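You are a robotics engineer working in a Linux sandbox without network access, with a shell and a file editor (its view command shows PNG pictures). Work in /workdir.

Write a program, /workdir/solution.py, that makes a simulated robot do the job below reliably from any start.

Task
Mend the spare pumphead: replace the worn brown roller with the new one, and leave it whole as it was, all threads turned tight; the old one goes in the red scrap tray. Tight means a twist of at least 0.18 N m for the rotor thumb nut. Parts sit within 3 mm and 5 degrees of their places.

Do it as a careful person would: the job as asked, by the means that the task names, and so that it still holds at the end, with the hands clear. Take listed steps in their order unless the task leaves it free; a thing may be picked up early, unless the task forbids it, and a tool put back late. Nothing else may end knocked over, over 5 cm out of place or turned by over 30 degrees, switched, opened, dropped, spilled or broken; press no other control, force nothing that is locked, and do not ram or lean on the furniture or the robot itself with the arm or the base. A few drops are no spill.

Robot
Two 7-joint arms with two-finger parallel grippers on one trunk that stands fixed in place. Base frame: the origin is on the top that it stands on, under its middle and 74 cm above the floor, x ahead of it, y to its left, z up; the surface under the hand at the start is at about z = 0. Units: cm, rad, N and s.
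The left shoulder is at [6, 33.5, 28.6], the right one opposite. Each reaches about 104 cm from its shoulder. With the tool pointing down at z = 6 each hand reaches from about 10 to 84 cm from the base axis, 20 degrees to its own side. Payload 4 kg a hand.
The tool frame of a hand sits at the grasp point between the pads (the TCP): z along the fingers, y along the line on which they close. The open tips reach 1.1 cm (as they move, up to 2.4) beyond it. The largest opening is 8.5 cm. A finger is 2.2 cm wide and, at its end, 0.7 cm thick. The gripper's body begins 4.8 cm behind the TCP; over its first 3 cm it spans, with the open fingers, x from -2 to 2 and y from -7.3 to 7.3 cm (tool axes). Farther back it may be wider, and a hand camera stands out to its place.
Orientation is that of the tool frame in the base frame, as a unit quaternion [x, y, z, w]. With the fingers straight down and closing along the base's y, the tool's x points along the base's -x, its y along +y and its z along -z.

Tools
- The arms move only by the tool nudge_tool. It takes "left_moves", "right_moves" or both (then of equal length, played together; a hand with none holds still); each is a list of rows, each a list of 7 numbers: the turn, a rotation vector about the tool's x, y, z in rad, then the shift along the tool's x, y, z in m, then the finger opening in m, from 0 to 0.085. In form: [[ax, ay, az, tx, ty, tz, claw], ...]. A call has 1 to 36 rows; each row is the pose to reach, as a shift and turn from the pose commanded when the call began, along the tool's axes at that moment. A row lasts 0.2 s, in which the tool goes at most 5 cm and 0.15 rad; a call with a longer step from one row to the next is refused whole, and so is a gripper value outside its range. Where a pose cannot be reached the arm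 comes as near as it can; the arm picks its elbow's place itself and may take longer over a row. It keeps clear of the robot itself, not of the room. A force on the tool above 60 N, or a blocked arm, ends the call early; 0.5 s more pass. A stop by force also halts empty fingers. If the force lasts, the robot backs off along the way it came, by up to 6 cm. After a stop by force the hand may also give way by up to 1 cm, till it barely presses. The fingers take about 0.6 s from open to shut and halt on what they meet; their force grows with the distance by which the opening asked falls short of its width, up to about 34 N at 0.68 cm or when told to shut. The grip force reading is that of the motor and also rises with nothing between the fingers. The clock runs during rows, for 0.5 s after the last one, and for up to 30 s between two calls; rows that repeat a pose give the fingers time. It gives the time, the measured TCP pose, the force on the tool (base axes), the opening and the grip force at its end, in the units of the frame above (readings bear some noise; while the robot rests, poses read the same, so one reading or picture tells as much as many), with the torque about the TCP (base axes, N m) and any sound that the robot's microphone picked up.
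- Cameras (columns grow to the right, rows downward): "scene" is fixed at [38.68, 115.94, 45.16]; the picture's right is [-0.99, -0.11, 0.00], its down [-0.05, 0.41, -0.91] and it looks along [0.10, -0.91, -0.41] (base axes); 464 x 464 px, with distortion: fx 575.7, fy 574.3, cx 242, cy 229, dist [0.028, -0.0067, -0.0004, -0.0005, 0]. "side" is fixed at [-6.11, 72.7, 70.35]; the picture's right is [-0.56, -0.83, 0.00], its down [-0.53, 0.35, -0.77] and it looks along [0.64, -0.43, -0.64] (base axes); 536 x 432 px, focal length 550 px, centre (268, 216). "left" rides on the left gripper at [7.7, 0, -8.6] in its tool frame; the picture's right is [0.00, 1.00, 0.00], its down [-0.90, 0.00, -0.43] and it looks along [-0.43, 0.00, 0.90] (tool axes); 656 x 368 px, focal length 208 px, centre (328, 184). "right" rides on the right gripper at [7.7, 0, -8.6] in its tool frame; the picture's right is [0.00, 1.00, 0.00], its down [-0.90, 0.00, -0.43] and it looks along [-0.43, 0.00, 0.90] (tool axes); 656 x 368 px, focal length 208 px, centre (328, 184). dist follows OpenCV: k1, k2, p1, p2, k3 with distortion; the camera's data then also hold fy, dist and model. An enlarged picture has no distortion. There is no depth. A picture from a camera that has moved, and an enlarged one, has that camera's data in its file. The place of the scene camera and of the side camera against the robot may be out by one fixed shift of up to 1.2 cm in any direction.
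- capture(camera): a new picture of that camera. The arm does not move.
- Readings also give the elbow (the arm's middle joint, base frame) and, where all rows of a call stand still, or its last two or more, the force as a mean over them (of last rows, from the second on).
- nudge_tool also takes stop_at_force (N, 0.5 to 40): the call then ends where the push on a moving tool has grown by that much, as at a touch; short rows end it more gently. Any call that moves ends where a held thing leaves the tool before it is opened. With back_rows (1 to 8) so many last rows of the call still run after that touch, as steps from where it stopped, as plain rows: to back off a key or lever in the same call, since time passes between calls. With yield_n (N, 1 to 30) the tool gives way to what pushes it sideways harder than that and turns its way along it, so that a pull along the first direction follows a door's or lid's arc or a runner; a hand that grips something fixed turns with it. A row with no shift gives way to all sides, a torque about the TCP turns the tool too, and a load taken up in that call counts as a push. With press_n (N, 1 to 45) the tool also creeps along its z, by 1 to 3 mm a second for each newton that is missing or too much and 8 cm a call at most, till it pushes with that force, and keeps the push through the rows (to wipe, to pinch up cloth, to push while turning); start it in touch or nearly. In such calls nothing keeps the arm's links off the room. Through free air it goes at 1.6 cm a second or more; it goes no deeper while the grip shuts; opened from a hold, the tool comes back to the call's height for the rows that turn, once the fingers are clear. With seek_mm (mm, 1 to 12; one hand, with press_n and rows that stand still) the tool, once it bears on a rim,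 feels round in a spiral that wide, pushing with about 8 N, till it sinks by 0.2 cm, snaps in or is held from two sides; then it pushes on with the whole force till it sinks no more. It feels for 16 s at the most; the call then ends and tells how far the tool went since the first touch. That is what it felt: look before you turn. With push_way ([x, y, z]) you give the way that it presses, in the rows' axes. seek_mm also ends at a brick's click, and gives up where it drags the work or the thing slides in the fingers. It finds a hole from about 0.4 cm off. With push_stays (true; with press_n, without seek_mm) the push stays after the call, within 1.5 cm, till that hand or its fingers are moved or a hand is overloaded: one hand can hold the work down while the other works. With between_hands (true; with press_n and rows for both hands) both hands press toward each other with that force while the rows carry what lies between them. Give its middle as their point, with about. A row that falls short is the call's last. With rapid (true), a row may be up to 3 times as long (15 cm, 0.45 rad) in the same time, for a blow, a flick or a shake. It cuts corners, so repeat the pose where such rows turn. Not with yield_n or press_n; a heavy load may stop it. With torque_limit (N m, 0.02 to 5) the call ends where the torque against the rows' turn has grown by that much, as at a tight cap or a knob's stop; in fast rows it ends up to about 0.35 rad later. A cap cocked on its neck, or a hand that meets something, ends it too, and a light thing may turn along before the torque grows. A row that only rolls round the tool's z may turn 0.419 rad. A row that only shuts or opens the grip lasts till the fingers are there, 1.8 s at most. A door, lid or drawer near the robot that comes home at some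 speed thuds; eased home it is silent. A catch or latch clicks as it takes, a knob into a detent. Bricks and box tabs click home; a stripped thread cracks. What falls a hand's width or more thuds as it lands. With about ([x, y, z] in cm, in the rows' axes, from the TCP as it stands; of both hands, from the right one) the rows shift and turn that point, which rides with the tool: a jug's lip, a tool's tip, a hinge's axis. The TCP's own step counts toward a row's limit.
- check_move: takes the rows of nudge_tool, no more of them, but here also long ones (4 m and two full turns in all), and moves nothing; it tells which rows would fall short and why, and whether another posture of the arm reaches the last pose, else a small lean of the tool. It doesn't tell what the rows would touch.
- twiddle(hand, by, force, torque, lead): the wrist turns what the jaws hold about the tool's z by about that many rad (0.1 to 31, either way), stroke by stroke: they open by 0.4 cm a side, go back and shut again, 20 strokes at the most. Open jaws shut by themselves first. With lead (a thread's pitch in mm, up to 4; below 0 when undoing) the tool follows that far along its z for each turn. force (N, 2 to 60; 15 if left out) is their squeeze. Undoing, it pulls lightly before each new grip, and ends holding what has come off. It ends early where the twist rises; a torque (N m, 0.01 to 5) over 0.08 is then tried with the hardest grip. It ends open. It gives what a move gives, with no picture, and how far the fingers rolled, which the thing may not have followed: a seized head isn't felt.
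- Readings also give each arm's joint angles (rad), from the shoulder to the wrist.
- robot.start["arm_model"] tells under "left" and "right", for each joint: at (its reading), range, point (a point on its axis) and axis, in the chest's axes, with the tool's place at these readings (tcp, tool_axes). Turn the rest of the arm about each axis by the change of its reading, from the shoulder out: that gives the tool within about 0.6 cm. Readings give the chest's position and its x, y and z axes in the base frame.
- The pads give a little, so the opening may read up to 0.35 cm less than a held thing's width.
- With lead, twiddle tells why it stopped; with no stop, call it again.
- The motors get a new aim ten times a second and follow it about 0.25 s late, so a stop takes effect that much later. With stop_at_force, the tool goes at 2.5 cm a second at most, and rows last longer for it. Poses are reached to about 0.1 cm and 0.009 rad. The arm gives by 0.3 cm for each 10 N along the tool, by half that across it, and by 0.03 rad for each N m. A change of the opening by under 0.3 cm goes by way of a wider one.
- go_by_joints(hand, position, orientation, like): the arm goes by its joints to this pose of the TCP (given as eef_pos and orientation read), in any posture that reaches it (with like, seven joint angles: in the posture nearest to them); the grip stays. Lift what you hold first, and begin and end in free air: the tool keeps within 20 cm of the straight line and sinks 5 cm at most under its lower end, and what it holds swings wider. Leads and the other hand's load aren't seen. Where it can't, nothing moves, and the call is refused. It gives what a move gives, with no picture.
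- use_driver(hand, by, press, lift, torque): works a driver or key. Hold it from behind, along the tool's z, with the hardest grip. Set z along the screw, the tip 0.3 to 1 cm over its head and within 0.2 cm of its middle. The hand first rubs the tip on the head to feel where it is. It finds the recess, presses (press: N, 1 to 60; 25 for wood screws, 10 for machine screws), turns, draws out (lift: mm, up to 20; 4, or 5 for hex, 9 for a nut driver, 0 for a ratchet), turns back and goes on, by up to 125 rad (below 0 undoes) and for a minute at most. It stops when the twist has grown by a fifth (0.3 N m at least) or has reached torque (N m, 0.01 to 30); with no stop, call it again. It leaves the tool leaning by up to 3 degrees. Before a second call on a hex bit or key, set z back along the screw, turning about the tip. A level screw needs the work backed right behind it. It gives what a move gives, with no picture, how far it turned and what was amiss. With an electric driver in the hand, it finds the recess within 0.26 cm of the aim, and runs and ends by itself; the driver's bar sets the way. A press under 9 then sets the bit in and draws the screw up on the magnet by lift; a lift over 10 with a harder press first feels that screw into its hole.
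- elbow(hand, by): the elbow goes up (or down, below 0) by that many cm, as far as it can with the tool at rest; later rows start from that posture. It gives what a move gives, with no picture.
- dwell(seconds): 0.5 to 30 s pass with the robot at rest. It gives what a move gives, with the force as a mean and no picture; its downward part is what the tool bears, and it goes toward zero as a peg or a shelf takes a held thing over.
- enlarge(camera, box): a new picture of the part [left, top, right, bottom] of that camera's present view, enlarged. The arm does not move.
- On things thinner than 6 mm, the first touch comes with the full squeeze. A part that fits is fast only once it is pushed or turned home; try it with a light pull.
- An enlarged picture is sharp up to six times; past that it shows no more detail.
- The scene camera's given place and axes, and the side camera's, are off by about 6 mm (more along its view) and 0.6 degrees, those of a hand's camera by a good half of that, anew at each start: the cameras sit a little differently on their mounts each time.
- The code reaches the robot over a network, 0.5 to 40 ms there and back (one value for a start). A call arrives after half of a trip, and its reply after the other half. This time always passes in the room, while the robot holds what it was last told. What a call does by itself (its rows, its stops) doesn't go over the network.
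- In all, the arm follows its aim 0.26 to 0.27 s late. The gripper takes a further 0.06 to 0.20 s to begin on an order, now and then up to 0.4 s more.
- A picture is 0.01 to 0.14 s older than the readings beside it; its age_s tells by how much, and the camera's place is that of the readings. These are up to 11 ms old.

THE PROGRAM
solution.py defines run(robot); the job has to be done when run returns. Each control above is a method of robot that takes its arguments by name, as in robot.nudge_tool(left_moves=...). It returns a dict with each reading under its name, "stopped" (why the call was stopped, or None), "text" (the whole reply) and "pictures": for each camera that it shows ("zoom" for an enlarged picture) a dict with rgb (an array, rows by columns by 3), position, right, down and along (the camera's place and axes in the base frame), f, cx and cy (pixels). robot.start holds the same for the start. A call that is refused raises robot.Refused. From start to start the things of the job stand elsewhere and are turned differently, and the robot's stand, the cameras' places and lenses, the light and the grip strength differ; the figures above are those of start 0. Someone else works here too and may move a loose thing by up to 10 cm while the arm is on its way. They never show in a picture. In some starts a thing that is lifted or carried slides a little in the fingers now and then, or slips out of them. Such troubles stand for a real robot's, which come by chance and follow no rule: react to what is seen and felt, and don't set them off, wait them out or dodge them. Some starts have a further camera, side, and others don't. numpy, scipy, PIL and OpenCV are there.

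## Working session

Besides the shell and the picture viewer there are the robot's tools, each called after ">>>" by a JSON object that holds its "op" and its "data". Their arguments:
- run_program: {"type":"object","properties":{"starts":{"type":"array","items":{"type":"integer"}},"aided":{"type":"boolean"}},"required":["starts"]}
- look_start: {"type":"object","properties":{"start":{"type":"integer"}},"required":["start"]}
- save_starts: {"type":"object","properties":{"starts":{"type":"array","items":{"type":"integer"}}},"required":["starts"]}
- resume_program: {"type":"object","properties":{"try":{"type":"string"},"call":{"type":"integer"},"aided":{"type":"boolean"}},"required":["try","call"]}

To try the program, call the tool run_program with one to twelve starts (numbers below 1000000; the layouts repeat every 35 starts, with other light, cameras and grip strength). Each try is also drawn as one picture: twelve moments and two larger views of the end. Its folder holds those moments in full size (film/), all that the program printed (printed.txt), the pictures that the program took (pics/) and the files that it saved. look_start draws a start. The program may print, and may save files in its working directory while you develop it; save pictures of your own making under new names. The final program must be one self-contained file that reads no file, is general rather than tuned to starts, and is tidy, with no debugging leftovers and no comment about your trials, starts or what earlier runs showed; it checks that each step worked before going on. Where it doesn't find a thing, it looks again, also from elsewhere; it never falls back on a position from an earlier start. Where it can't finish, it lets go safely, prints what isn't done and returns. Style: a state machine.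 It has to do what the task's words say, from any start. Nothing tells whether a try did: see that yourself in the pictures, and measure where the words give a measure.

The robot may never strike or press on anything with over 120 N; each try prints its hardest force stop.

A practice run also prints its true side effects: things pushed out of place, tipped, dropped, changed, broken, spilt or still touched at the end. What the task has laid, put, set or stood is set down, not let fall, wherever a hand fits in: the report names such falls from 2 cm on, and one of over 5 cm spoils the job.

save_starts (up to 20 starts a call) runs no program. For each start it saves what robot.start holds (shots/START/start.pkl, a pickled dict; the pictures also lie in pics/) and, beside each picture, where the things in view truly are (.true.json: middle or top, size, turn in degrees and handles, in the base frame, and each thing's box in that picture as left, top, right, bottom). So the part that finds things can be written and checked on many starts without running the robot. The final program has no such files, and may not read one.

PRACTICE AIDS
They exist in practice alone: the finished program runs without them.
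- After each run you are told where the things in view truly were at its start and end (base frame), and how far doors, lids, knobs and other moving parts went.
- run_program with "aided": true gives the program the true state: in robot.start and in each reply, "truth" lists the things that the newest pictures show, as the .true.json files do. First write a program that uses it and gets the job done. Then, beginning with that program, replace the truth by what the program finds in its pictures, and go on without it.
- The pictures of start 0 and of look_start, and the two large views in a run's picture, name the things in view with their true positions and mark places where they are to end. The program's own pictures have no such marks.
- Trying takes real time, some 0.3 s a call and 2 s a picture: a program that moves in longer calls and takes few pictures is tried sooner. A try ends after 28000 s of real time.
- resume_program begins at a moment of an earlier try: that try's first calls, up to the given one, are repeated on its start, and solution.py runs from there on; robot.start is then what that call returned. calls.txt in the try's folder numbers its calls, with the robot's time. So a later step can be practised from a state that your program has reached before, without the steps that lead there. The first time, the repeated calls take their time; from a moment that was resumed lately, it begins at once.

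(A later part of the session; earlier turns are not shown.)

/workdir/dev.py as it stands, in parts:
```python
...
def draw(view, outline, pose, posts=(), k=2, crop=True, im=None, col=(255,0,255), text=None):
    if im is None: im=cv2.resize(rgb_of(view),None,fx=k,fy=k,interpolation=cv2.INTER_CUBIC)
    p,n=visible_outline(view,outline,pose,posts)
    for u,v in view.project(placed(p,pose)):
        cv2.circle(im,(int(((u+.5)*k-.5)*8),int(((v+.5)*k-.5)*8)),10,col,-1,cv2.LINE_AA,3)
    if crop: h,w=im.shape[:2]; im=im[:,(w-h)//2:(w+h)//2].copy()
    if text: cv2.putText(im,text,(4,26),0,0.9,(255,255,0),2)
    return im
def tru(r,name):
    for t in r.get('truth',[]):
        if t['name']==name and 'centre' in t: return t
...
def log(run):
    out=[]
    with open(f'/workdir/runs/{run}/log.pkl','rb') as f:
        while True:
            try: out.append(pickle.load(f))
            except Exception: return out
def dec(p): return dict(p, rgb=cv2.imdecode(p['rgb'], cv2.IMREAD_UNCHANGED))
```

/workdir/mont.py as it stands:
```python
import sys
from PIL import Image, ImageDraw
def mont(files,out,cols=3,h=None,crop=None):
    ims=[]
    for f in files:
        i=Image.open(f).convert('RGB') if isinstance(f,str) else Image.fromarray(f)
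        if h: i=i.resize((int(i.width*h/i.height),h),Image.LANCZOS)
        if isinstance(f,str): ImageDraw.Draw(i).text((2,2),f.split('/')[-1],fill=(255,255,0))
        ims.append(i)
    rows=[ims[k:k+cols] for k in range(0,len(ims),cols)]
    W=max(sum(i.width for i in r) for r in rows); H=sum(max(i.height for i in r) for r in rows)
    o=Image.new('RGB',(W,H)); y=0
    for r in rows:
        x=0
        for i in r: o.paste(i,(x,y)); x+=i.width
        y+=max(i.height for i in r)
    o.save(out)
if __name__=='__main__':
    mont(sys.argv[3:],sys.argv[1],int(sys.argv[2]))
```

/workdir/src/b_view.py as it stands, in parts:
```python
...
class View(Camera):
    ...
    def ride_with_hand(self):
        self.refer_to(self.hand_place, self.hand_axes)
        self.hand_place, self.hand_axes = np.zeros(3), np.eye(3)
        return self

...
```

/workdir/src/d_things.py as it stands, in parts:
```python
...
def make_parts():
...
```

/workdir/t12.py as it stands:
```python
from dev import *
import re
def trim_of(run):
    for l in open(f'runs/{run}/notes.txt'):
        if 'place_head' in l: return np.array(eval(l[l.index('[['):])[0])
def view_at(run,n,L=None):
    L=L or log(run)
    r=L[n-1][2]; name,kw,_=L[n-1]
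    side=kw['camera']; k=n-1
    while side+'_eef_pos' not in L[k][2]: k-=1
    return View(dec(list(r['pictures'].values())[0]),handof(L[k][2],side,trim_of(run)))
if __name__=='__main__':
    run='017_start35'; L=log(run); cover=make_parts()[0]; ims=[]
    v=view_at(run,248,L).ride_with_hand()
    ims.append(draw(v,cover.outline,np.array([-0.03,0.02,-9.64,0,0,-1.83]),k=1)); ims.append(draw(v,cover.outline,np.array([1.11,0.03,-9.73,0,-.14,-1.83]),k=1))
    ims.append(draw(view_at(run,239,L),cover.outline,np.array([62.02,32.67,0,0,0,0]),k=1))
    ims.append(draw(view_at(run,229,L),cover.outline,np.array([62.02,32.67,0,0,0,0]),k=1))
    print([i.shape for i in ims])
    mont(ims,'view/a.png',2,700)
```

>>> {"op": "run_program", "data": {"starts": [49,50,51,52,53,54,56,57,59,39,41,44], "aided": true}}

```text
start 49: the program ran to its end; ended at 967 s after 503 calls; force stops 0; side effects: none; picture: runs/018_start49/film.png
truly, at the start (base frame, cm): spare pumphead middle [37.8, -7.6, 4.2], turned 133.0 degrees; new roller middle [49.7, -10.7, 1.2], turned -42.0 degrees; white roller middle [35.8, -7.0, 4.7], turned 133.0 degrees; white roller middle [38.3, -9.6, 4.7], turned 133.0 degrees; rotor disc middle [37.8, -7.6, 6.3], turned 133.0 degrees; brass collar middle [37.8, -7.6, 7.2], turned 133.0 degrees; rotor thumb nut middle [37.8, -7.6, 8.6], turned 133.0 degrees; clear rotor cover middle [37.8, -7.6, 7.6], turned 133.0 degrees; worn brown roller middle [39.3, -6.2, 4.7], turned 133.0 degrees; red scrap tray top [40.6, -35.3, 0.4], turned 169.0 degrees; red scrap tray middle [40.6, -35.3, 1.4], turned 169.0 degrees; green spares tray middle [23.5, 0.3, 0.6], turned 117.0 degrees
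truly, at the end (base frame, cm): spare pumphead middle [37.8, -7.6, 4.2], turned 133.0 degrees; new roller middle [39.4, -6.2, 4.7], turned 17.0 degrees; white roller middle [35.8, -7.0, 4.7], turned 133.0 degrees; white roller middle [38.3, -9.6, 4.7], turned 133.0 degrees; rotor disc middle [37.8, -7.6, 6.3], turned 133.0 degrees; brass collar middle [37.8, -7.6, 7.2], turned 141.0 degrees; rotor thumb nut middle [44.3, -21.6, 1.3], turned 18.0 degrees; clear rotor cover middle [55.4, -23.1, 4.6], turned 103.0 degrees; worn brown roller middle [40.4, -35.2, 1.6], turned 89.0 degrees; red scrap tray top [40.6, -35.4, 0.4], turned 167.0 degrees
cover: set aside
set_aside: the right hand did not get to its place (DRILL: the held thing left the tool)
thumb nut: set aside
set_aside: the right hand did not get to its place (DRILL: the held thing left the tool)
collar: set aside
set_aside: the right hand did not get to its place (DRILL: the held thing left the tool)
reach_loose: the disc is not in the fingers
disc: set aside
worn roller: put in the scrap tray
new roller: mounted
disc: mounted
bring: the right hand did not get to its place (DRILL: the held thing left the tool)
collar: mounted
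reach_loose: the thumb nut is not in the fingers
reach_loose: the fingers met something over the thumb nut
reach_loose: the thumb nut is not in the fingers
Not done: the thumb nut is not mounted.
Not done: the cover is not mounted.
real 1400 cpu 192

start 50: the program ran to its end; ended at 895 s after 448 calls; force stops 0; side effects: none; picture: runs/018_start50/film.png
truly, at the start (base frame, cm): spare pumphead middle [40.6, -17.1, 4.2], turned 76.0 degrees; new roller middle [16.1, -2.0, 1.2], turned 22.0 degrees; white roller middle [40.0, -15.1, 4.7], turned 76.0 degrees; white roller middle [39.1, -18.7, 4.7], turned 76.0 degrees; rotor disc middle [40.6, -17.1, 6.3], turned 76.0 degrees; brass collar middle [40.6, -17.1, 7.2], turned 76.0 degrees; rotor thumb nut middle [40.6, -17.1, 8.6], turned 76.0 degrees; clear rotor cover middle [40.6, -17.1, 7.6], turned 76.0 degrees; worn brown roller middle [42.6, -17.6, 4.7], turned 76.0 degrees; red scrap tray top [57.3, -39.6, 0.4], turned 145.0 degrees; red scrap tray middle [57.3, -39.6, 1.4], turned 145.0 degrees; green spares tray middle [24.3, -6.0, 0.6], turned 135.0 degrees
truly, at the end (base frame, cm): spare pumphead middle [40.3, -17.3, 4.2], turned 75.0 degrees; new roller middle [49.9, -25.1, 1.2], turned -29.0 degrees; white roller middle [39.8, -15.2, 4.7], turned 75.0 degrees; white roller middle [38.9, -18.7, 4.7], turned 75.0 degrees; rotor disc middle [46.6, -30.9, 0.3], turned 31.0 degrees; brass collar middle [38.1, -1.4, 0.6], turned 91.0 degrees; rotor thumb nut middle [55.6, -23.4, 0.9], turned -121.0 degrees; clear rotor cover middle [37.9, -36.4, 4.6], turned 43.0 degrees; worn brown roller middle [57.0, -39.7, 1.6], turned 46.0 degrees; red scrap tray top [57.3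, -39.6, 0.4], turned 145.0 degrees
calibrate: the pumphead is not seen where it was
set_aside: the right hand did not get to its place (DRILL: the held thing left the tool)
cover: set aside
set_aside: the right hand did not get to its place (DRILL: the held thing left the tool)
hunt: the right hand did not get to its place (it fell short)
thumb nut: set aside
collar: set aside
disc: set aside
worn roller: put in the scrap tray
bring: the right hand did not get to its place (DRILL: the held thing left the tool)
reach_loose: the new roller is not in the fingers
push_home: the new roller does not go home
push_home: the new roller does not go home
push_home: the new roller does not go home
push_home: the new roller does not go home
push_home: the new roller does not go home
push_home: the new roller does not go home
push_home: the new roller does not go home
Not done: the new roller is not mounted.
Not done: the disc is not mounted.
Not done: the collar is not mounted.
Not done: the thumb nut is not mounted.
Not done: the cover is not mounted.
real 1434 cpu 122

start 51: the program ran to its end; ended at 862 s after 342 calls; force stops 0; side effects: none; picture: runs/018_start51/film.png
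truly, at the start (base frame, cm): spare pumphead middle [48.8, -23.0, 4.2], turned 160.0 degrees; new roller middle [19.8, -13.3, 1.2], turned -57.0 degrees; white roller middle [46.7, -23.4, 4.7], turned 160.0 degrees; white roller middle [50.1, -24.6, 4.7], turned 160.0 degrees; rotor disc middle [48.8, -23.0, 6.3], turned 160.0 degrees; brass collar middle [48.8, -23.0, 7.2], turned 160.0 degrees; rotor thumb nut middle [48.8, -23.0, 8.6], turned 160.0 degrees; clear rotor cover middle [48.8, -23.0, 7.6], turned 160.0 degrees; worn brown roller middle [49.5, -21.0, 4.7], turned 160.0 degrees; red scrap tray top [59.7, -42.8, 0.4], turned 162.0 degrees; red scrap tray middle [59.7, -42.8, 1.4], turned 162.0 degrees; green spares tray middle [33.1, -13.8, 0.6], turned 159.0 degrees
truly, at the end (base frame, cm): spare pumphead middle [48.8, -23.0, 4.2], turned 160.0 degrees; new roller middle [49.5, -21.1, 4.7], turned -93.0 degrees; white roller middle [46.7, -23.4, 4.7], turned 160.0 degrees; white roller middle [50.1, -24.7, 4.7], turned 160.0 degrees; rotor disc middle [48.8, -23.0, 6.3], turned 160.0 degrees; brass collar middle [48.8, -23.1, 7.2], turned 169.0 degrees; rotor thumb nut middle [48.8, -23.0, 8.6], turned -25.0 degrees; clear rotor cover middle [48.8, -23.0, 7.6], turned 156.0 degrees; worn brown roller middle [59.2, -42.8, 1.6], turned 130.0 degrees; red scrap tray top [59.7, -42.8, 0.4], turned 162.0 degrees
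cover: set aside
thumb nut: set aside
collar: set aside
set_aside: the right hand did not get to its place (DRILL: the held thing left the tool)
disc: set aside
worn roller: put in the scrap tray
new roller: mounted
disc: mounted
bring: the right hand did not get to its place (DRILL: the held thing left the tool)
collar: mounted
thumb nut: mounted
bring: the right hand did not get to its place (DRILL: the held thing left the tool)
cover: mounted
The pumphead is mended.
real 1460 cpu 181

start 52: the program ran to its end; ended at 847 s after 432 calls; force stops 0; side effects: mh nut on the floor; picture: runs/018_start52/film.png
truly, at the start (base frame, cm): spare pumphead middle [43.1, -33.5, 4.2], turned 126.0 degrees; new roller middle [36.1, -3.7, 1.2], turned 25.0 degrees; white roller middle [41.1, -32.6, 4.7], turned 126.0 degrees; white roller middle [43.3, -35.6, 4.7], turned 126.0 degrees; rotor disc middle [43.1, -33.5, 6.3], turned 126.0 degrees; brass collar middle [43.1, -33.5, 7.2], turned 126.0 degrees; rotor thumb nut middle [43.1, -33.5, 8.6], turned 126.0 degrees; clear rotor cover middle [43.1, -33.5, 7.6], turned 126.0 degrees; worn brown roller middle [44.8, -32.2, 4.7], turned 126.0 degrees; red scrap tray top [55.9, -45.3, 0.4], turned 156.0 degrees; red scrap tray middle [55.9, -45.3, 1.4], turned 156.0 degrees; green spares tray middle [27.7, -12.9, 0.6], turned 128.0 degrees
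truly, at the end (base frame, cm): spare pumphead middle [43.0, -33.5, 4.2], turned 126.0 degrees; new roller middle [44.8, -32.3, 4.7], turned -13.0 degrees; white roller middle [41.1, -32.6, 4.7], turned 126.0 degrees; white roller middle [43.2, -35.5, 4.7], turned 126.0 degrees; rotor disc middle [43.1, -33.5, 6.3], turned 126.0 degrees; brass collar middle [43.0, -33.5, 7.2], turned 126.0 degrees; rotor thumb nut middle [103.6, 43.6, -72.7], turned 65.0 degrees; clear rotor cover middle [45.9, -13.6, 4.6], turned 156.0 degrees; worn brown roller middle [55.4, -45.3, 1.6], turned 111.0 degrees; red scrap tray top [55.9, -45.3, 0.4], turned 156.0 degrees
cover: set aside
thumb nut: set aside
collar: set aside
disc: set aside
worn roller: put in the scrap tray
new roller: mounted
bring: the right hand did not get to its place (DRILL: the held thing left the tool)
disc: mounted
collar: mounted
bring: the right hand did not get to its place (DRILL: the held thing left the tool)
reach_loose: the thumb nut is not in the fingers
reach_loose: the thumb nut is not in the fingers
reach_loose: the thumb nut is not in the fingers
reach_loose: the hand finds no way to the place of the thumb nut
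reach_loose: the thumb nut is not in the fingers
Not done: the thumb nut is not mounted.
Not done: the cover is not mounted.
real 1351 cpu 199

start 53: the program ran to its end; ended at 816 s after 359 calls; force stops 0; side effects: none; picture: runs/018_start53/film.png
truly, at the start (base frame, cm): spare pumphead middle [35.4, -34.3, 4.2], turned 152.0 degrees; new roller middle [50.8, -40.6, 1.2], turned -144.0 degrees; white roller middle [33.3, -34.3, 4.7], turned 152.0 degrees; white roller middle [36.5, -36.0, 4.7], turned 152.0 degrees; rotor disc middle [35.4, -34.3, 6.3], turned 152.0 degrees; brass collar middle [35.4, -34.3, 7.2], turned 152.0 degrees; rotor thumb nut middle [35.4, -34.3, 8.6], turned 152.0 degrees; clear rotor cover middle [35.4, -34.3, 7.6], turned 152.0 degrees; worn brown roller middle [36.4, -32.4, 4.7], turned 152.0 degrees; red scrap tray top [52.5, -25.5, 0.4], turned 152.0 degrees; green spares tray middle [33.8, -9.4, 0.6], turned 165.0 degrees; red scrap tray middle [52.5, -25.5, 1.4], turned 152.0 degrees
truly, at the end (base frame, cm): spare pumphead middle [35.4, -34.4, 4.2], turned 152.0 degrees; new roller middle [36.4, -32.5, 4.7], turned -141.0 degrees; white roller middle [33.3, -34.5, 4.7], turned 153.0 degrees; white roller middle [36.5, -36.2, 4.7], turned 152.0 degrees; rotor disc middle [35.4, -34.4, 6.3], turned 153.0 degrees; brass collar middle [35.4, -34.4, 7.2], turned 170.0 degrees; rotor thumb nut middle [35.4, -34.4, 8.6], turned 86.0 degrees; clear rotor cover middle [35.4, -34.4, 7.6], turned 152.0 degrees; worn brown roller middle [52.3, -25.7, 1.6], turned 169.0 degrees; red scrap tray top [52.5, -25.5, 0.4], turned 152.0 degrees
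cover: set aside
thumb nut: set aside
collar: set aside
disc: set aside
worn roller: put in the scrap tray
new roller: mounted
disc: mounted
bring: the right hand did not get to its place (DRILL: the held thing left the tool)
collar: mounted
bring: the right hand did not get to its place (DRILL: the held thing left the tool)
set_aside: the right hand did not get to its place (stopped in row 9 (right hand): the arm was blocked; the commanded pose is now the measured one)
set_aside: the right hand did not get to its place (stopped in row 2 (right hand): the arm was blocked (upper arm on something outside); the commanded pose is now the measured one)
thumb nut: mounted
cover: mounted
The pumphead is mended.
real 1343 cpu 41

start 54: the program ran to its end; ended at 1037 s after 416 calls; force stops 0; side effects: none; picture: runs/018_start54/film.png
truly, at the start (base frame, cm): spare pumphead middle [20.5, -4.5, 4.2], turned 48.0 degrees; new roller middle [40.6, 1.0, 1.2], turned 143.0 degrees; white roller middle [18.5, -5.2, 4.7], turned 48.0 degrees; rotor disc middle [20.5, -4.5, 6.3], turned 48.0 degrees; brass collar middle [20.5, -4.5, 7.2], turned 48.0 degrees; rotor thumb nut middle [20.5, -4.5, 8.6], turned 48.0 degrees; clear rotor cover middle [20.5, -4.5, 7.6], turned 48.0 degrees; worn brown roller middle [22.0, -6.0, 4.7], turned 48.0 degrees; red scrap tray top [28.3, -24.3, 0.4], turned 107.0 degrees; red scrap tray middle [28.3, -24.3, 1.4], turned 107.0 degrees; green spares tray middle [30.8, 19.5, 0.6], turned 117.0 degrees
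truly, at the end (base frame, cm): spare pumphead middle [20.5, -4.5, 4.2], turned 48.0 degrees; new roller middle [22.0, -5.9, 4.7], turned 159.0 degrees; white roller middle [20.9, -2.4, 4.7], turned 48.0 degrees; white roller middle [18.5, -5.2, 4.7], turned 48.0 degrees; rotor disc middle [20.5, -4.5, 6.3], turned -73.0 degrees; brass collar middle [20.5, -4.5, 7.2], turned 48.0 degrees; rotor thumb nut middle [20.5, -4.5, 8.6], turned 66.0 degrees; clear rotor cover middle [20.5, -4.5, 7.6], turned 47.0 degrees; worn brown roller middle [28.0, -24.0, 1.6], turned 48.0 degrees; red scrap tray top [28.3, -24.3, 0.4], turned 107.0 degrees
cover: set aside
thumb nut: set aside
collar: set aside
lift: the disc is not in the fingers
disc: set aside
worn roller: put in the scrap tray
new roller: mounted
bring: the left hand did not get to its place (DRILL: the held thing left the tool)
push_home: the disc does not go home
push_home: the disc does not go home
push_home: the disc does not go home
push_home: the disc does not go home
push_home: the disc does not go home
push_home: the disc does not go home
push_home: the disc does not go home
disc: mounted
collar: mounted
thumb nut: mounted
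cover: mounted
The pumphead is mended.
real 1757 cpu 143

start 56: the program ran to its end; ended at 673 s after 260 calls; force stops 0; side effects: none; picture: runs/018_start56/film.png
truly, at the start (base frame, cm): spare pumphead middle [46.1, -25.2, 4.2], turned 145.0 degrees; new roller middle [45.2, -1.7, 1.2], turned 131.0 degrees; white roller middle [44.0, -25.0, 4.7], turned 145.0 degrees; white roller middle [46.9, -27.1, 4.7], turned 145.0 degrees; rotor disc middle [46.1, -25.2, 6.3], turned 145.0 degrees; brass collar middle [46.1, -25.2, 7.2], turned 145.0 degrees; rotor thumb nut middle [46.1, -25.2, 8.6], turned 145.0 degrees; clear rotor cover middle [46.1, -25.2, 7.6], turned 145.0 degrees; worn brown roller middle [47.3, -23.5, 4.7], turned 145.0 degrees; red scrap tray top [60.5, -47.9, 0.4], turned 124.0 degrees; red scrap tray middle [60.5, -47.9, 1.4], turned 124.0 degrees; green spares tray middle [25.4, -13.9, 0.6], turned 174.0 degrees
truly, at the end (base frame, cm): spare pumphead middle [46.0, -25.2, 4.2], turned 145.0 degrees; new roller middle [47.2, -23.5, 4.7], turned 98.0 degrees; white roller middle [43.9, -25.0, 4.7], turned 145.0 degrees; white roller middle [46.9, -27.1, 4.7], turned 145.0 degrees; rotor disc middle [46.0, -25.2, 6.3], turned 145.0 degrees; brass collar middle [46.1, -25.2, 7.2], turned 145.0 degrees; rotor thumb nut middle [46.0, -25.2, 8.6], turned 171.0 degrees; clear rotor cover middle [46.0, -25.2, 7.6], turned 145.0 degrees; worn brown roller middle [60.1, -47.8, 1.6], turned 132.0 degrees; red scrap tray top [60.5, -47.9, 0.4], turned 124.0 degrees
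cover: set aside
thumb nut: set aside
collar: set aside
disc: set aside
worn roller: put in the scrap tray
bring: the right hand did not get to its place (DRILL: the held thing left the tool)
new roller: mounted
disc: mounted
collar: mounted
thumb nut: mounted
cover: mounted
The pumphead is mended.
real 1159 cpu 18

start 57: the program ran to its end; ended at 769 s after 313 calls; force stops 0; side effects: none; picture: runs/018_start57/film.png
truly, at the start (base frame, cm): spare pumphead middle [50.3, -41.6, 4.2], turned 129.0 degrees; new roller middle [34.3, -24.2, 1.6], turned -103.0 degrees; white roller middle [48.4, -40.9, 4.7], turned 129.0 degrees; white roller middle [50.7, -43.7, 4.7], turned 129.0 degrees; rotor disc middle [50.3, -41.6, 6.3], turned 129.0 degrees; brass collar middle [50.3, -41.6, 7.2], turned 129.0 degrees; rotor thumb nut middle [50.3, -41.6, 8.6], turned 129.0 degrees; clear rotor cover middle [50.3, -41.6, 7.6], turned 129.0 degrees; worn brown roller middle [52.0, -40.3, 4.7], turned 129.0 degrees; red scrap tray top [66.7, -49.3, 0.4], turned 108.0 degrees; red scrap tray middle [66.7, -49.3, 1.4], turned 108.0 degrees; green spares tray middle [31.5, -21.5, 0.6], turned 106.0 degrees
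truly, at the end (base frame, cm): spare pumphead middle [50.3, -41.6, 4.2], turned 129.0 degrees; new roller middle [51.9, -40.3, 4.7], turned -138.0 degrees; white roller middle [48.4, -40.9, 4.7], turned 129.0 degrees; white roller middle [50.7, -43.7, 4.7], turned 129.0 degrees; rotor disc middle [50.3, -41.6, 6.3], turned 129.0 degrees; brass collar middle [50.3, -41.6, 7.2], turned 128.0 degrees; rotor thumb nut middle [50.3, -41.6, 8.6], turned -85.0 degrees; clear rotor cover middle [50.3, -41.6, 7.6], turned 129.0 degrees; worn brown roller middle [66.5, -49.3, 1.6], turned 151.0 degrees; red scrap tray top [66.7, -49.3, 0.4], turned 108.0 degrees
cover: set aside
set_aside: the right hand did not get to its place (DRILL: the held thing left the tool)
thumb nut: set aside
collar: set aside
disc: set aside
worn roller: put in the scrap tray
new roller: mounted
disc: mounted
collar: mounted
thumb nut: mounted
cover: mounted
The pumphead is mended.
real 1329 cpu 68

start 59: the program ran to its end; ended at 1401 s after 498 calls; force stops 0; side effects: none; picture: runs/018_start59/film.png
truly, at the start (base frame, cm): spare pumphead middle [33.2, -9.2, 4.2], turned 135.0 degrees; new roller middle [24.5, 13.6, 1.2], turned 24.0 degrees; white roller middle [31.2, -8.7, 4.7], turned 135.0 degrees; white roller middle [33.8, -11.2, 4.7], turned 135.0 degrees; rotor disc middle [33.2, -9.2, 6.3], turned 135.0 degrees; brass collar middle [33.2, -9.2, 7.2], turned 135.0 degrees; rotor thumb nut middle [33.2, -9.2, 8.6], turned 135.0 degrees; clear rotor cover middle [33.2, -9.2, 7.6], turned 135.0 degrees; worn brown roller middle [34.7, -7.7, 4.7], turned 135.0 degrees; red scrap tray top [30.9, -35.5, 0.4], turned 106.0 degrees; red scrap tray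 middle [30.9, -35.5, 1.4], turned 106.0 degrees; green spares tray middle [35.2, 13.7, 0.6], turned 84.0 degrees
truly, at the end (base frame, cm): spare pumphead middle [33.2, -9.2, 4.2], turned 135.0 degrees; new roller middle [34.8, -7.7, 4.7], turned 39.0 degrees; white roller middle [31.2, -8.7, 4.7], turned 135.0 degrees; white roller middle [33.8, -11.2, 4.7], turned 135.0 degrees; rotor disc middle [33.2, -9.2, 6.3], turned -46.0 degrees; brass collar middle [33.2, -9.2, 7.2], turned 32.0 degrees; rotor thumb nut middle [42.1, -22.9, 0.9], turned -100.0 degrees; clear rotor cover middle [18.6, 8.3, 4.6], turned 150.0 degrees; worn brown roller middle [30.7, -35.3, 1.6], turned 90.0 degrees; red scrap tray top [30.9, -35.5, 0.4], turned 106.0 degrees
lift: the cover is not in the fingers
cover: set aside
set_aside: the right hand did not get to its place (DRILL: the held thing left the tool)
thumb nut: set aside
collar: set aside
disc: set aside
worn roller: put in the scrap tray
new roller: mounted
bring: the right hand did not get to its place (DRILL: the held thing left the tool)
disc: mounted
collar: mounted
bring: the right hand did not get to its place (DRILL: the held thing left the tool)
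start_thread: the nut's thread has not caught
start_thread: the nut's thread has not caught
start_thread: the nut's thread has not caught
tighten: the nut does not get tight
start_thread: the nut's thread has not caught
start_thread: the nut's thread has not caught
start_thread: the nut's thread has not caught
start_thread: the nut's thread has not caught
Not done: the thumb nut is not mounted.
Not done: the cover is not mounted.
real 2185 cpu 133

start 39: the program ran to its end; ended at 953 s after 424 calls; force stops 0; side effects: none; picture: runs/018_start39/film.png
truly, at the start (base frame, cm): spare pumphead middle [40.1, -40.2, 4.2], turned 70.0 degrees; new roller middle [42.2, -3.2, 1.2], turned -8.0 degrees; white roller middle [39.8, -38.2, 4.7], turned 70.0 degrees; white roller middle [38.6, -41.6, 4.7], turned 70.0 degrees; rotor disc middle [40.1, -40.2, 6.3], turned 70.0 degrees; brass collar middle [40.1, -40.2, 7.2], turned 70.0 degrees; rotor thumb nut middle [40.1, -40.2, 8.6], turned 70.0 degrees; clear rotor cover middle [40.1, -40.2, 7.6], turned 70.0 degrees; worn brown roller middle [42.1, -40.9, 4.7], turned 70.0 degrees; red scrap tray top [65.3, -47.8, 0.4], turned 156.0 degrees; red scrap tray middle [65.3, -47.8, 1.4], turned 156.0 degrees; green spares tray middle [28.6, -17.7, 0.6], turned 108.0 degrees
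truly, at the end (base frame, cm): spare pumphead middle [40.2, -40.2, 4.2], turned 71.0 degrees; new roller middle [42.2, -40.9, 4.7], turned -58.0 degrees; white roller middle [39.8, -38.2, 4.7], turned 70.0 degrees; rotor disc middle [40.2, -40.3, 6.3], turned 70.0 degrees; brass collar middle [40.2, -40.2, 7.2], turned 70.0 degrees; rotor thumb nut middle [40.2, -40.2, 8.6], turned -159.0 degrees; clear rotor cover middle [42.3, -73.0, 4.8], turned 4.0 degrees; worn brown roller middle [65.0, -47.7, 1.6], turned 69.0 degrees; red scrap tray top [65.3, -47.8, 0.4], turned 156.0 degrees
cover: set aside
thumb nut: set aside
collar: set aside
disc: set aside
worn roller: put in the scrap tray
new roller: mounted
disc: mounted
collar: mounted
thumb nut: mounted
bring: the right hand did not get to its place (DRILL: the held thing left the tool)
hunt: the cover is nowhere to be seen
hunt: the cover is nowhere to be seen
hunt: the cover is nowhere to be seen
Not done: the cover is not mounted.
real 1684 cpu 254

start 41: the program ran to its end; ended at 690 s after 274 calls; force stops 0; side effects: none; picture: runs/018_start41/film.png
truly, at the start (base frame, cm): spare pumphead middle [45.8, 30.7, 4.2], turned -169.0 degrees; new roller middle [25.0, 22.0, 1.2], turned 79.0 degrees; white roller middle [44.2, 29.4, 4.7], turned -169.0 degrees; white roller middle [47.8, 30.0, 4.7], turned -169.0 degrees; rotor disc middle [45.8, 30.7, 6.3], turned -169.0 degrees; brass collar middle [45.8, 30.7, 7.2], turned -169.0 degrees; rotor thumb nut middle [45.8, 30.7, 8.6], turned -169.0 degrees; clear rotor cover middle [45.8, 30.7, 7.6], turned -169.0 degrees; worn brown roller middle [45.4, 32.8, 4.7], turned -169.0 degrees; red scrap tray top [51.4, 53.3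, 0.4], turned -102.0 degrees; red scrap tray middle [51.4, 53.3, 1.4], turned -102.0 degrees; green spares tray middle [17.4, 14.7, 0.6], turned -128.0 degrees
truly, at the end (base frame, cm): spare pumphead middle [45.8, 30.7, 4.2], turned -169.0 degrees; new roller middle [45.3, 32.8, 4.7], turned 135.0 degrees; white roller middle [44.2, 29.3, 4.7], turned -169.0 degrees; white roller middle [47.7, 30.0, 4.7], turned -169.0 degrees; rotor disc middle [45.8, 30.7, 6.3], turned -169.0 degrees; brass collar middle [45.7, 30.7, 7.2], turned -168.0 degrees; rotor thumb nut middle [45.8, 30.7, 8.6], turned -149.0 degrees; clear rotor cover middle [45.8, 30.7, 7.6], turned -173.0 degrees; worn brown roller middle [51.0, 53.1, 1.6], turned -140.0 degrees; red scrap tray top [51.4, 53.3, 0.4], turned -102.0 degrees
cover: set aside
thumb nut: set aside
collar: set aside
disc: set aside
worn roller: put in the scrap tray
new roller: mounted
disc: mounted
collar: mounted
thumb nut: mounted
cover: mounted
The pumphead is mended.
real 1209 cpu 17

start 44: the program ran to its end; ended at 835 s after 351 calls; force stops 0; side effects: none; picture: runs/018_start44/film.png
truly, at the start (base frame, cm): spare pumphead middle [32.8, -33.1, 4.2], turned 74.0 degrees; new roller middle [36.5, -17.9, 1.2], turned 85.0 degrees; white roller middle [32.3, -31.1, 4.7], turned 74.0 degrees; white roller middle [31.3, -34.6, 4.7], turned 74.0 degrees; rotor disc middle [32.8, -33.1, 6.3], turned 74.0 degrees; brass collar middle [32.8, -33.1, 7.2], turned 74.0 degrees; rotor thumb nut middle [32.8, -33.1, 8.6], turned 74.0 degrees; clear rotor cover middle [32.8, -33.1, 7.6], turned 74.0 degrees; worn brown roller middle [34.8, -33.7, 4.7], turned 74.0 degrees; red scrap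 tray top [51.7, -19.9, 0.4], turned -9.0 degrees; green spares tray middle [27.4, -3.6, 0.6], turned 106.0 degrees; red scrap tray middle [51.7, -19.9, 1.4], turned -9.0 degrees
truly, at the end (base frame, cm): spare pumphead middle [32.8, -33.2, 4.2], turned 74.0 degrees; new roller middle [34.8, -33.8, 4.7], turned 57.0 degrees; white roller middle [32.3, -31.2, 4.7], turned 74.0 degrees; white roller middle [31.3, -34.7, 4.7], turned 74.0 degrees; rotor disc middle [32.8, -33.2, 6.3], turned 74.0 degrees; brass collar middle [32.8, -33.2, 7.2], turned 32.0 degrees; rotor thumb nut middle [32.8, -33.2, 8.6], turned -107.0 degrees; clear rotor cover middle [32.8, -33.2, 7.6], turned 74.0 degrees; worn brown roller middle [51.3, -20.2, 1.6], turned 90.0 degrees; red scrap tray top [51.7, -19.9, 0.4], turned -9.0 degrees
cover: set aside
set_aside: the right hand did not get to its place (DRILL: the held thing left the tool)
thumb nut: set aside
set_aside: the right hand did not get to its place (DRILL: the held thing left the tool)
collar: set aside
set_aside: the right hand did not get to its place (DRILL: the held thing left the tool)
disc: set aside
worn roller: put in the scrap tray
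new roller: mounted
disc: mounted
collar: mounted
thumb nut: mounted
cover: mounted
The pumphead is mended.
real 1378 cpu 98
```

```bash
cd /workdir; f=runs/018_start50/notes.txt; head -22 $f | cut -c1-190; grep -B4 -A3 'fell short' $f | cut -c1-170; grep -E 'place_head' $f | cut -c1-120; grep -A14 -m1 '== bring new' <(tail -n +$(grep -n 'not in the fingers' $f | tail -1 | cut -d: -f1) $f) | cut -c1-190;  grep -E ' head \[' $f | tail -9
```

```text
   1    0.0 == survey cover left
   6    5.0    head [ 40.29 -17.68  -0.15   0.     0.    -0.24]
   6    5.0    tray [ 57.25 -40.66]
   6    5.0 == calibrate cover left
  10   17.8    tray [24.15 -6.58]
  13   22.1    tray [23.87 -5.6 ]
  16   26.5    tray [26.82 -8.62]
  21   33.0 !! Trouble('the pumphead is not seen where it was')
  21   33.0 == recover cover right
  21   33.0 == survey cover right
  28   47.9    head [ 0.04  0.06 -0.04  0.    0.   -0.  ]
  28   47.9    tray [ 57.31 -40.66]
  28   47.9 == calibrate cover right
  32   60.7    tray [24.09 -6.44]
  35   65.8    tray [23.79 -5.52]
  38   70.4    tray [26.83 -8.62]
  43   76.5    place_head [ 40.54 -17.25   0.     0.     0.    -0.24] [[0.077, 0.056, 0.872, 0.01, 0.002, 0.002]]
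  46   79.5    tray [ 57.09 -39.68]
  50   82.5    judge new roller [16.16 -2.    0.17  0.    0.    0.  ] 0.97
  50   82.5    judge new roller [14.81 -1.5   1.29  0.58  1.58  0.  ] 0.75
  50   82.5 == reach_mounted cover right
  52   85.0    head [0.03 0.11 0.   0.   0.   0.  ]
 198  478.3    judge thumb nut [ 55.23 -23.84   0.01   0.     0.    -2.04] 0.57
 198  478.3    judge thumb nut [ 55.4  -23.86   1.7    3.14   0.    -2.04] 0.55
 198  478.3    judge thumb nut [ 57.   -23.08   1.25   0.41  -1.43  -2.04] 0.60
 198  478.3 == hunt thumb nut right
 202  480.0 !! Trouble('the right hand did not get to its place (it fell short)')
 202  480.0 == recover thumb nut right
 203  481.0 == hunt thumb nut right
 207  482.8    judge thumb nut [ 55.57 -23.43   0.     0.     0.    -2.04] 0.75
  43   76.5    place_head [ 40.54 -17.25   0.     0.     0.    -0.24] [[0.077, 0.056, 0.872, 0.01, 0.002, 0.002]]
 337  671.1 == bring new roller right
 338  671.1    choose right [ 42.48 -17.73   6.94   2.9    0.  ] polar [39.56 -0.64] of 2
 340  673.6    head [-0.07  0.18  0.    0.    0.    0.  ]
 341  673.6    judge new roller [-0.19 -0.19 -3.44  0.   -0.    2.88] 0.30
 341  673.6    judge new roller [-0.32 -0.15 -3.25  0.   -0.    2.88] 0.34
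 341  673.6    judge new roller [-0.49 -0.03 -3.41  0.    0.33  2.88] 0.66
 341  673.6    hold [-0.49 -0.03 -3.41  0.    0.33  2.88] w 1.86
 341  673.6 == set_aside new roller right
 342  673.6    choose right [ 50.55 -25.34   3.58   2.64  -0.33] polar [45.21 -0.67] of 24
 345  681.5   nudge_tool {'stop_at_force': 3} [50.59, -25.24, 2.64] F [0.0, 0.7, 1.1] w 1.86 j7 -0.30   stopped in row 16 (right hand): touch
 347  685.2 == inspect new roller right
 348  685.2    judge new roller [ 50.63 -25.39   0.01   0.     0.    -0.76] 0.81
 348  685.2    judge new roller [ 51.56 -25.96   1.    -0.75  -1.24  -0.76] 0.55
 348  685.2 == found new roller right [ 50.63 -25.39   1.2 ] tilt 0.00 true [50.9, -25.4, 1.2] tilt 0
 348  685.2 == reach_loose new roller right
 249  533.3    head [-0.13  0.09  0.    0.    0.   -0.  ]
 340  673.6    head [-0.07  0.18  0.    0.    0.    0.  ]
 360  697.4    head [-0.04  0.24  0.    0.    0.   -0.  ]
 372  719.5    head [-0.06  0.2   0.    0.    0.   -0.  ]
 384  746.4    head [-0.06  0.16  0.    0.    0.    0.  ]
 396  778.9    head [-0.27  0.13  0.    0.    0.   -0.02]
 410  803.2    head [-0.3   0.15  0.    0.    0.   -0.01]
 422  837.5    head [-0.28  0.1   0.    0.    0.   -0.03]
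 436  861.5    head [-0.3   0.04  0.    0.    0.   -0.02]
```

```bash
cd /workdir; f=runs/018_start53/notes.txt; grep -B16 -A14 -m1 'blocked' $f | cut -c1-210; python - <<'EOF'
from dev import *
L=log('018_start53')
for i,(n,k,r) in enumerate(L):
    if 'blocked' in str(r.get('stopped')):
        for j in range(i-3,i+1):
            r=L[j][2]
            if 'right_elbow' in r: print(j+1,L[j][0],r['right_eef_pos'],r['right_elbow'],r['right_joint angles'],r['right_ft_force'])
EOF
```

```text
 230  504.5   nudge_tool {} [39.04, -38.26, 12.23] F [-0.3, -0.1, 0.3] w 0.02 j7 1.22   DRILL: the held thing left the tool
 230  504.5 !! Trouble('the right hand did not get to its place (DRILL: the held thing left the tool)')
 230  504.5 == recover thumb nut right
 232  507.6 == hunt thumb nut right
 236  508.8    judge thumb nut [ 36.91 -44.91  -0.     0.     0.    -1.83] 0.69
 236  508.8    judge thumb nut [ 36.87 -45.25   1.7    3.14   0.    -1.83] 0.89
 236  508.8    judge thumb nut [ 37.22 -46.15   1.26  -1.46  -0.34  -1.83] 0.48
 236  508.8 == found thumb nut right [ 36.87 -45.25   0.5 ] tilt 180.00 true [36.8, -45.2, 0.9] tilt 180
 236  508.8 == reach_loose thumb nut right
 237  508.8    choose right [ 36.93 -45.02   2.68   4.45  -0.2 ] polar [33.18  1.68] of 176
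 239  511.2    judge thumb nut [ 36.92 -45.32   1.7    3.14   0.    -1.83] 0.80
 243  514.8    judge thumb nut [ 36.88 -45.32   1.71   3.14   0.    -1.83] 0.84
 246  519.0 == lift thumb nut right
 247  520.1 == bring thumb nut right
 247  520.1 == set_aside thumb nut right
 248  520.1    choose right [ 48.33 -44.63   1.     4.45   0.78] polar [43.9   1.58] of 24
 249  522.8   nudge_tool {} [47.72, -44.79, 6.29] F [0.1, -0.9, -0.2] w 2.52 j7 1.60   stopped in row 9 (right hand): the arm was blocked
 249  522.8 !! Trouble('the right hand did not get to its place (stopped in row 9 (right hand): the arm was blocked; the commanded pose is now the measured one)')
 249  522.8 == recover thumb nut right
 250  523.7 == lift thumb nut right
 251  524.9 == bring thumb nut right
 251  524.9 == set_aside thumb nut right
 252  524.9    choose right [ 48.34 -44.64   1.     4.46   0.78] polar [43.9   1.59] of 24
 253  526.2   nudge_tool {} [48.55, -44.47, 6.64] F [0.4, -0.2, 0.2] w 2.52 j7 1.62   stopped in row 2 (right hand): the arm was blocked (upper arm on something outside)
 253  526.2 !! Trouble('the right hand did not get to its place (stopped in row 2 (right hand): the arm was blocked (upper arm on something outside); the commanded pose is now the measured one)')
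 253  526.2 == recover thumb nut right
 254  527.1 == lift thumb nut right
 255  528.3 == bring thumb nut right
 255  528.3 == set_aside thumb nut right
 256  528.3    choose right [ 48.34 -44.64   1.     4.47   0.78] polar [43.91  1.6 ] of 24
 258  532.0   elbow {'by': 15} [48.36, -44.66, 5.97] F [0.0, -1.0, 0.7] w 2.52 j7 2.41   
246 nudge_tool [36.93, -45.03, 2.69] [28.05, -45.69, 62.08] [-0.496, 0.66, -0.417, 2.231, 0.995, 0.543, 0.538] [-0.3, 0.4, 0.2]
247 nudge_tool [36.95, -45.05, 3.66] [27.01, -45.9, 62.58] [-0.518, 0.637, -0.445, 2.224, 0.956, 0.569, 0.578] [-0.4, 0.1, -1.0]
249 nudge_tool [47.72, -44.79, 6.29] [15.51, -70.45, 45.16] [-1.297, 1.187, -1.07, 1.717, 0.37, 0.876, 1.597] [0.1, -0.9, -0.2]
250 nudge_tool [47.69, -44.74, 6.32] [15.51, -70.45, 45.16] [-1.297, 1.187, -1.072, 1.717, 0.37, 0.876, 1.597] [-0.1, -0.8, -0.5]
251 nudge_tool [47.66, -44.58, 7.19] [15.5, -70.4, 45.37] [-1.3, 1.173, -1.084, 1.719, 0.36, 0.89, 1.59] [0.0, -0.5, -1.2]
253 nudge_tool [48.55, -44.47, 6.64] [16.14, -70.89, 43.83] [-1.29, 1.218, -1.086, 1.679, 0.351, 0.909, 1.62] [0.4, -0.2, 0.2]
```

```bash
cd /workdir; cat > t22.py <<'EOF'
from t12 import *
def story(run,lo,hi,name):
    L=log(run)
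    for l in open(f'runs/{run}/notes.txt'):
        w=l.split()
        if w and w[0].isdigit() and lo<=int(w[0])<=hi and not(w[2]=='=='):
            r=L[int(w[0])-1][2]; t=tru(r,name); h=tru(r,'spare pumphead')
            print(l.rstrip()[:150].replace('nudge_tool ','').replace('stopped in row','row'),'|',t and (t['centre'],t['tilt'],t['yaw']),h and h['centre'][:2])
if __name__=='__main__': story(sys.argv[1],int(sys.argv[2]),int(sys.argv[3]),sys.argv[4])
EOF
python t22.py 018_start50 355 380 'new roller'; python - <<'EOF'
from t12 import *
run='018_start50'; L=log(run); new=make_parts()[5]; ims=[]
for n in (341,361,373):
    v=view_at(run,n,L).ride_with_hand(); ims.append(draw(v,new.outline,np.array([0,0,-3.44,0,0,0]),k=1))
for n in (9,15,20): 
    p=L[n-1][2].get('pictures'); print(n,L[n-1][0])
Z=[i for i in range(5,21) if L[i][0]=='enlarge']; print(Z)
for i in Z[:5]: im=dec(L[i][2]['pictures']['zoom'])['rgb']; h,w=im.shape[:2]; ims.append(im[:,(w-h)//2:(w+h)//2].copy())
mont(ims,'view/a.png',4,368)
EOF
```

```text
 358  695.6    choose right [ 42.61 -17.76   6.94   2.9   -0.  ] polar [39.67 -0.64] of 2 | ([50.8, -25.5, 2.2], 0, 62.0) [40.6, -17.1]
 360  697.4    head [-0.04  0.24  0.    0.    0.   -0.  ] | ([42.9, -17.8, 10.9], 0, 62.0) [40.6, -17.1]
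 361  697.4    judge new roller [ 0.24  0.   -3.43  0.    0.    2.62] 0.67 | ([42.9, -17.8, 10.9], 0, 62.0) [40.6, -17.1]
 361  697.4    judge new roller [-0.16  0.01 -2.99  0.    0.    2.62] 0.96 | ([42.9, -17.8, 10.9], 0, 62.0) [40.6, -17.1]
 361  697.4    judge new roller [-0.14  0.01 -3.05  0.    0.02  2.62] 0.96 | ([42.9, -17.8, 10.9], 0, 62.0) [40.6, -17.1]
 361  697.4    hold [-0.16  0.01 -2.99  0.    0.    2.62] w 1.92 | ([42.9, -17.8, 10.9], 0, 62.0) [40.6, -17.1]
 365  702.5   {'stop_at_force': 3} [42.39, -17.79, 9.9] F [-0.1, -0.2, 0.2] w 1.92 j7 -0.50   row 2 (right hand): touch | ([42.6, -17.9, 7.7], 0, 62.0) [40.6, -17.1]
 366  707.9   {'press_n': 8, 'seek_mm': 3} [42.35, -17.59, 6.95] F [0.4, 0.0, 0.4] w 1.92 j7 -0.48   row 4 (right hand): it sank | ([42.6, -17.6, 4.7], 0, 62.0) [40.6, -17.1]
 367  715.1   {'press_n': 8, 'seek_mm': 5} [42.39, -17.64, 6.94] F [-0.6, 0.2, -0.1] w 1.92 j7 -0.47   row 4 (right hand): it sa | ([42.6, -17.7, 4.7], 0, 62.0) [40.6, -17.1]
 367  715.1 !! Trouble('the new roller does not go home') | ([42.6, -17.7, 4.7], 0, 62.0) [40.6, -17.1]
 370  718.5    choose right [ 42.42 -17.71   6.49   2.9   -0.  ] polar [39.51 -0.64] of 2 | ([42.6, -17.7, 8.2], 0, 62.0) [40.6, -17.1]
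 372  719.5    head [-0.06  0.2   0.    0.    0.   -0.  ] | ([42.7, -17.7, 10.5], 0, 62.0) [40.6, -17.1]
 373  719.5    judge new roller [-0.16  0.02 -2.99  0.    0.    2.62] 0.98 | ([42.7, -17.7, 10.5], 0, 62.0) [40.6, -17.1]
 373  719.5    judge new roller [-0.17  0.02 -2.99  0.    0.    2.62] 0.98 | ([42.7, -17.7, 10.5], 0, 62.0) [40.6, -17.1]
 373  719.5    judge new roller [-0.14  0.02 -3.06  0.    0.02  2.62] 0.97 | ([42.7, -17.7, 10.5], 0, 62.0) [40.6, -17.1]
 373  719.5    hold [-0.16  0.02 -2.99  0.    0.    2.62] w 1.92 | ([42.7, -17.7, 10.5], 0, 62.0) [40.6, -17.1]
 377  726.1   {'stop_at_force': 3} [42.41, -17.64, 8.95] F [-0.7, 0.2, 0.3] w 1.92 j7 -0.48   row 12 (right hand): touch | ([42.6, -17.7, 6.7], 0, 62.0) [40.6, -17.1]
 378  734.1   {'press_n': 8, 'seek_mm': 3} [42.36, -17.58, 6.93] F [0.9, 0.1, -0.5] w 1.92 j7 -0.50   row 4 (right hand): it san | ([42.6, -17.6, 4.7], 0, 62.0) [40.6, -17.1]
 379  742.1   {'press_n': 8, 'seek_mm': 5} [42.45, -17.59, 6.91] F [-0.2, -0.4, -0.8] w 1.92 j7 -0.49   row 4 (right hand): it s | ([42.7, -17.7, 4.7], 0, 61.0) [40.6, -17.1]
 379  742.1 !! Trouble('the new roller does not go home') | ([42.7, -17.7, 4.7], 0, 61.0) [40.6, -17.1]
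9 nudge_tool
15 nudge_tool
20 nudge_tool
[5, 10, 13, 16, 18, 20]
```

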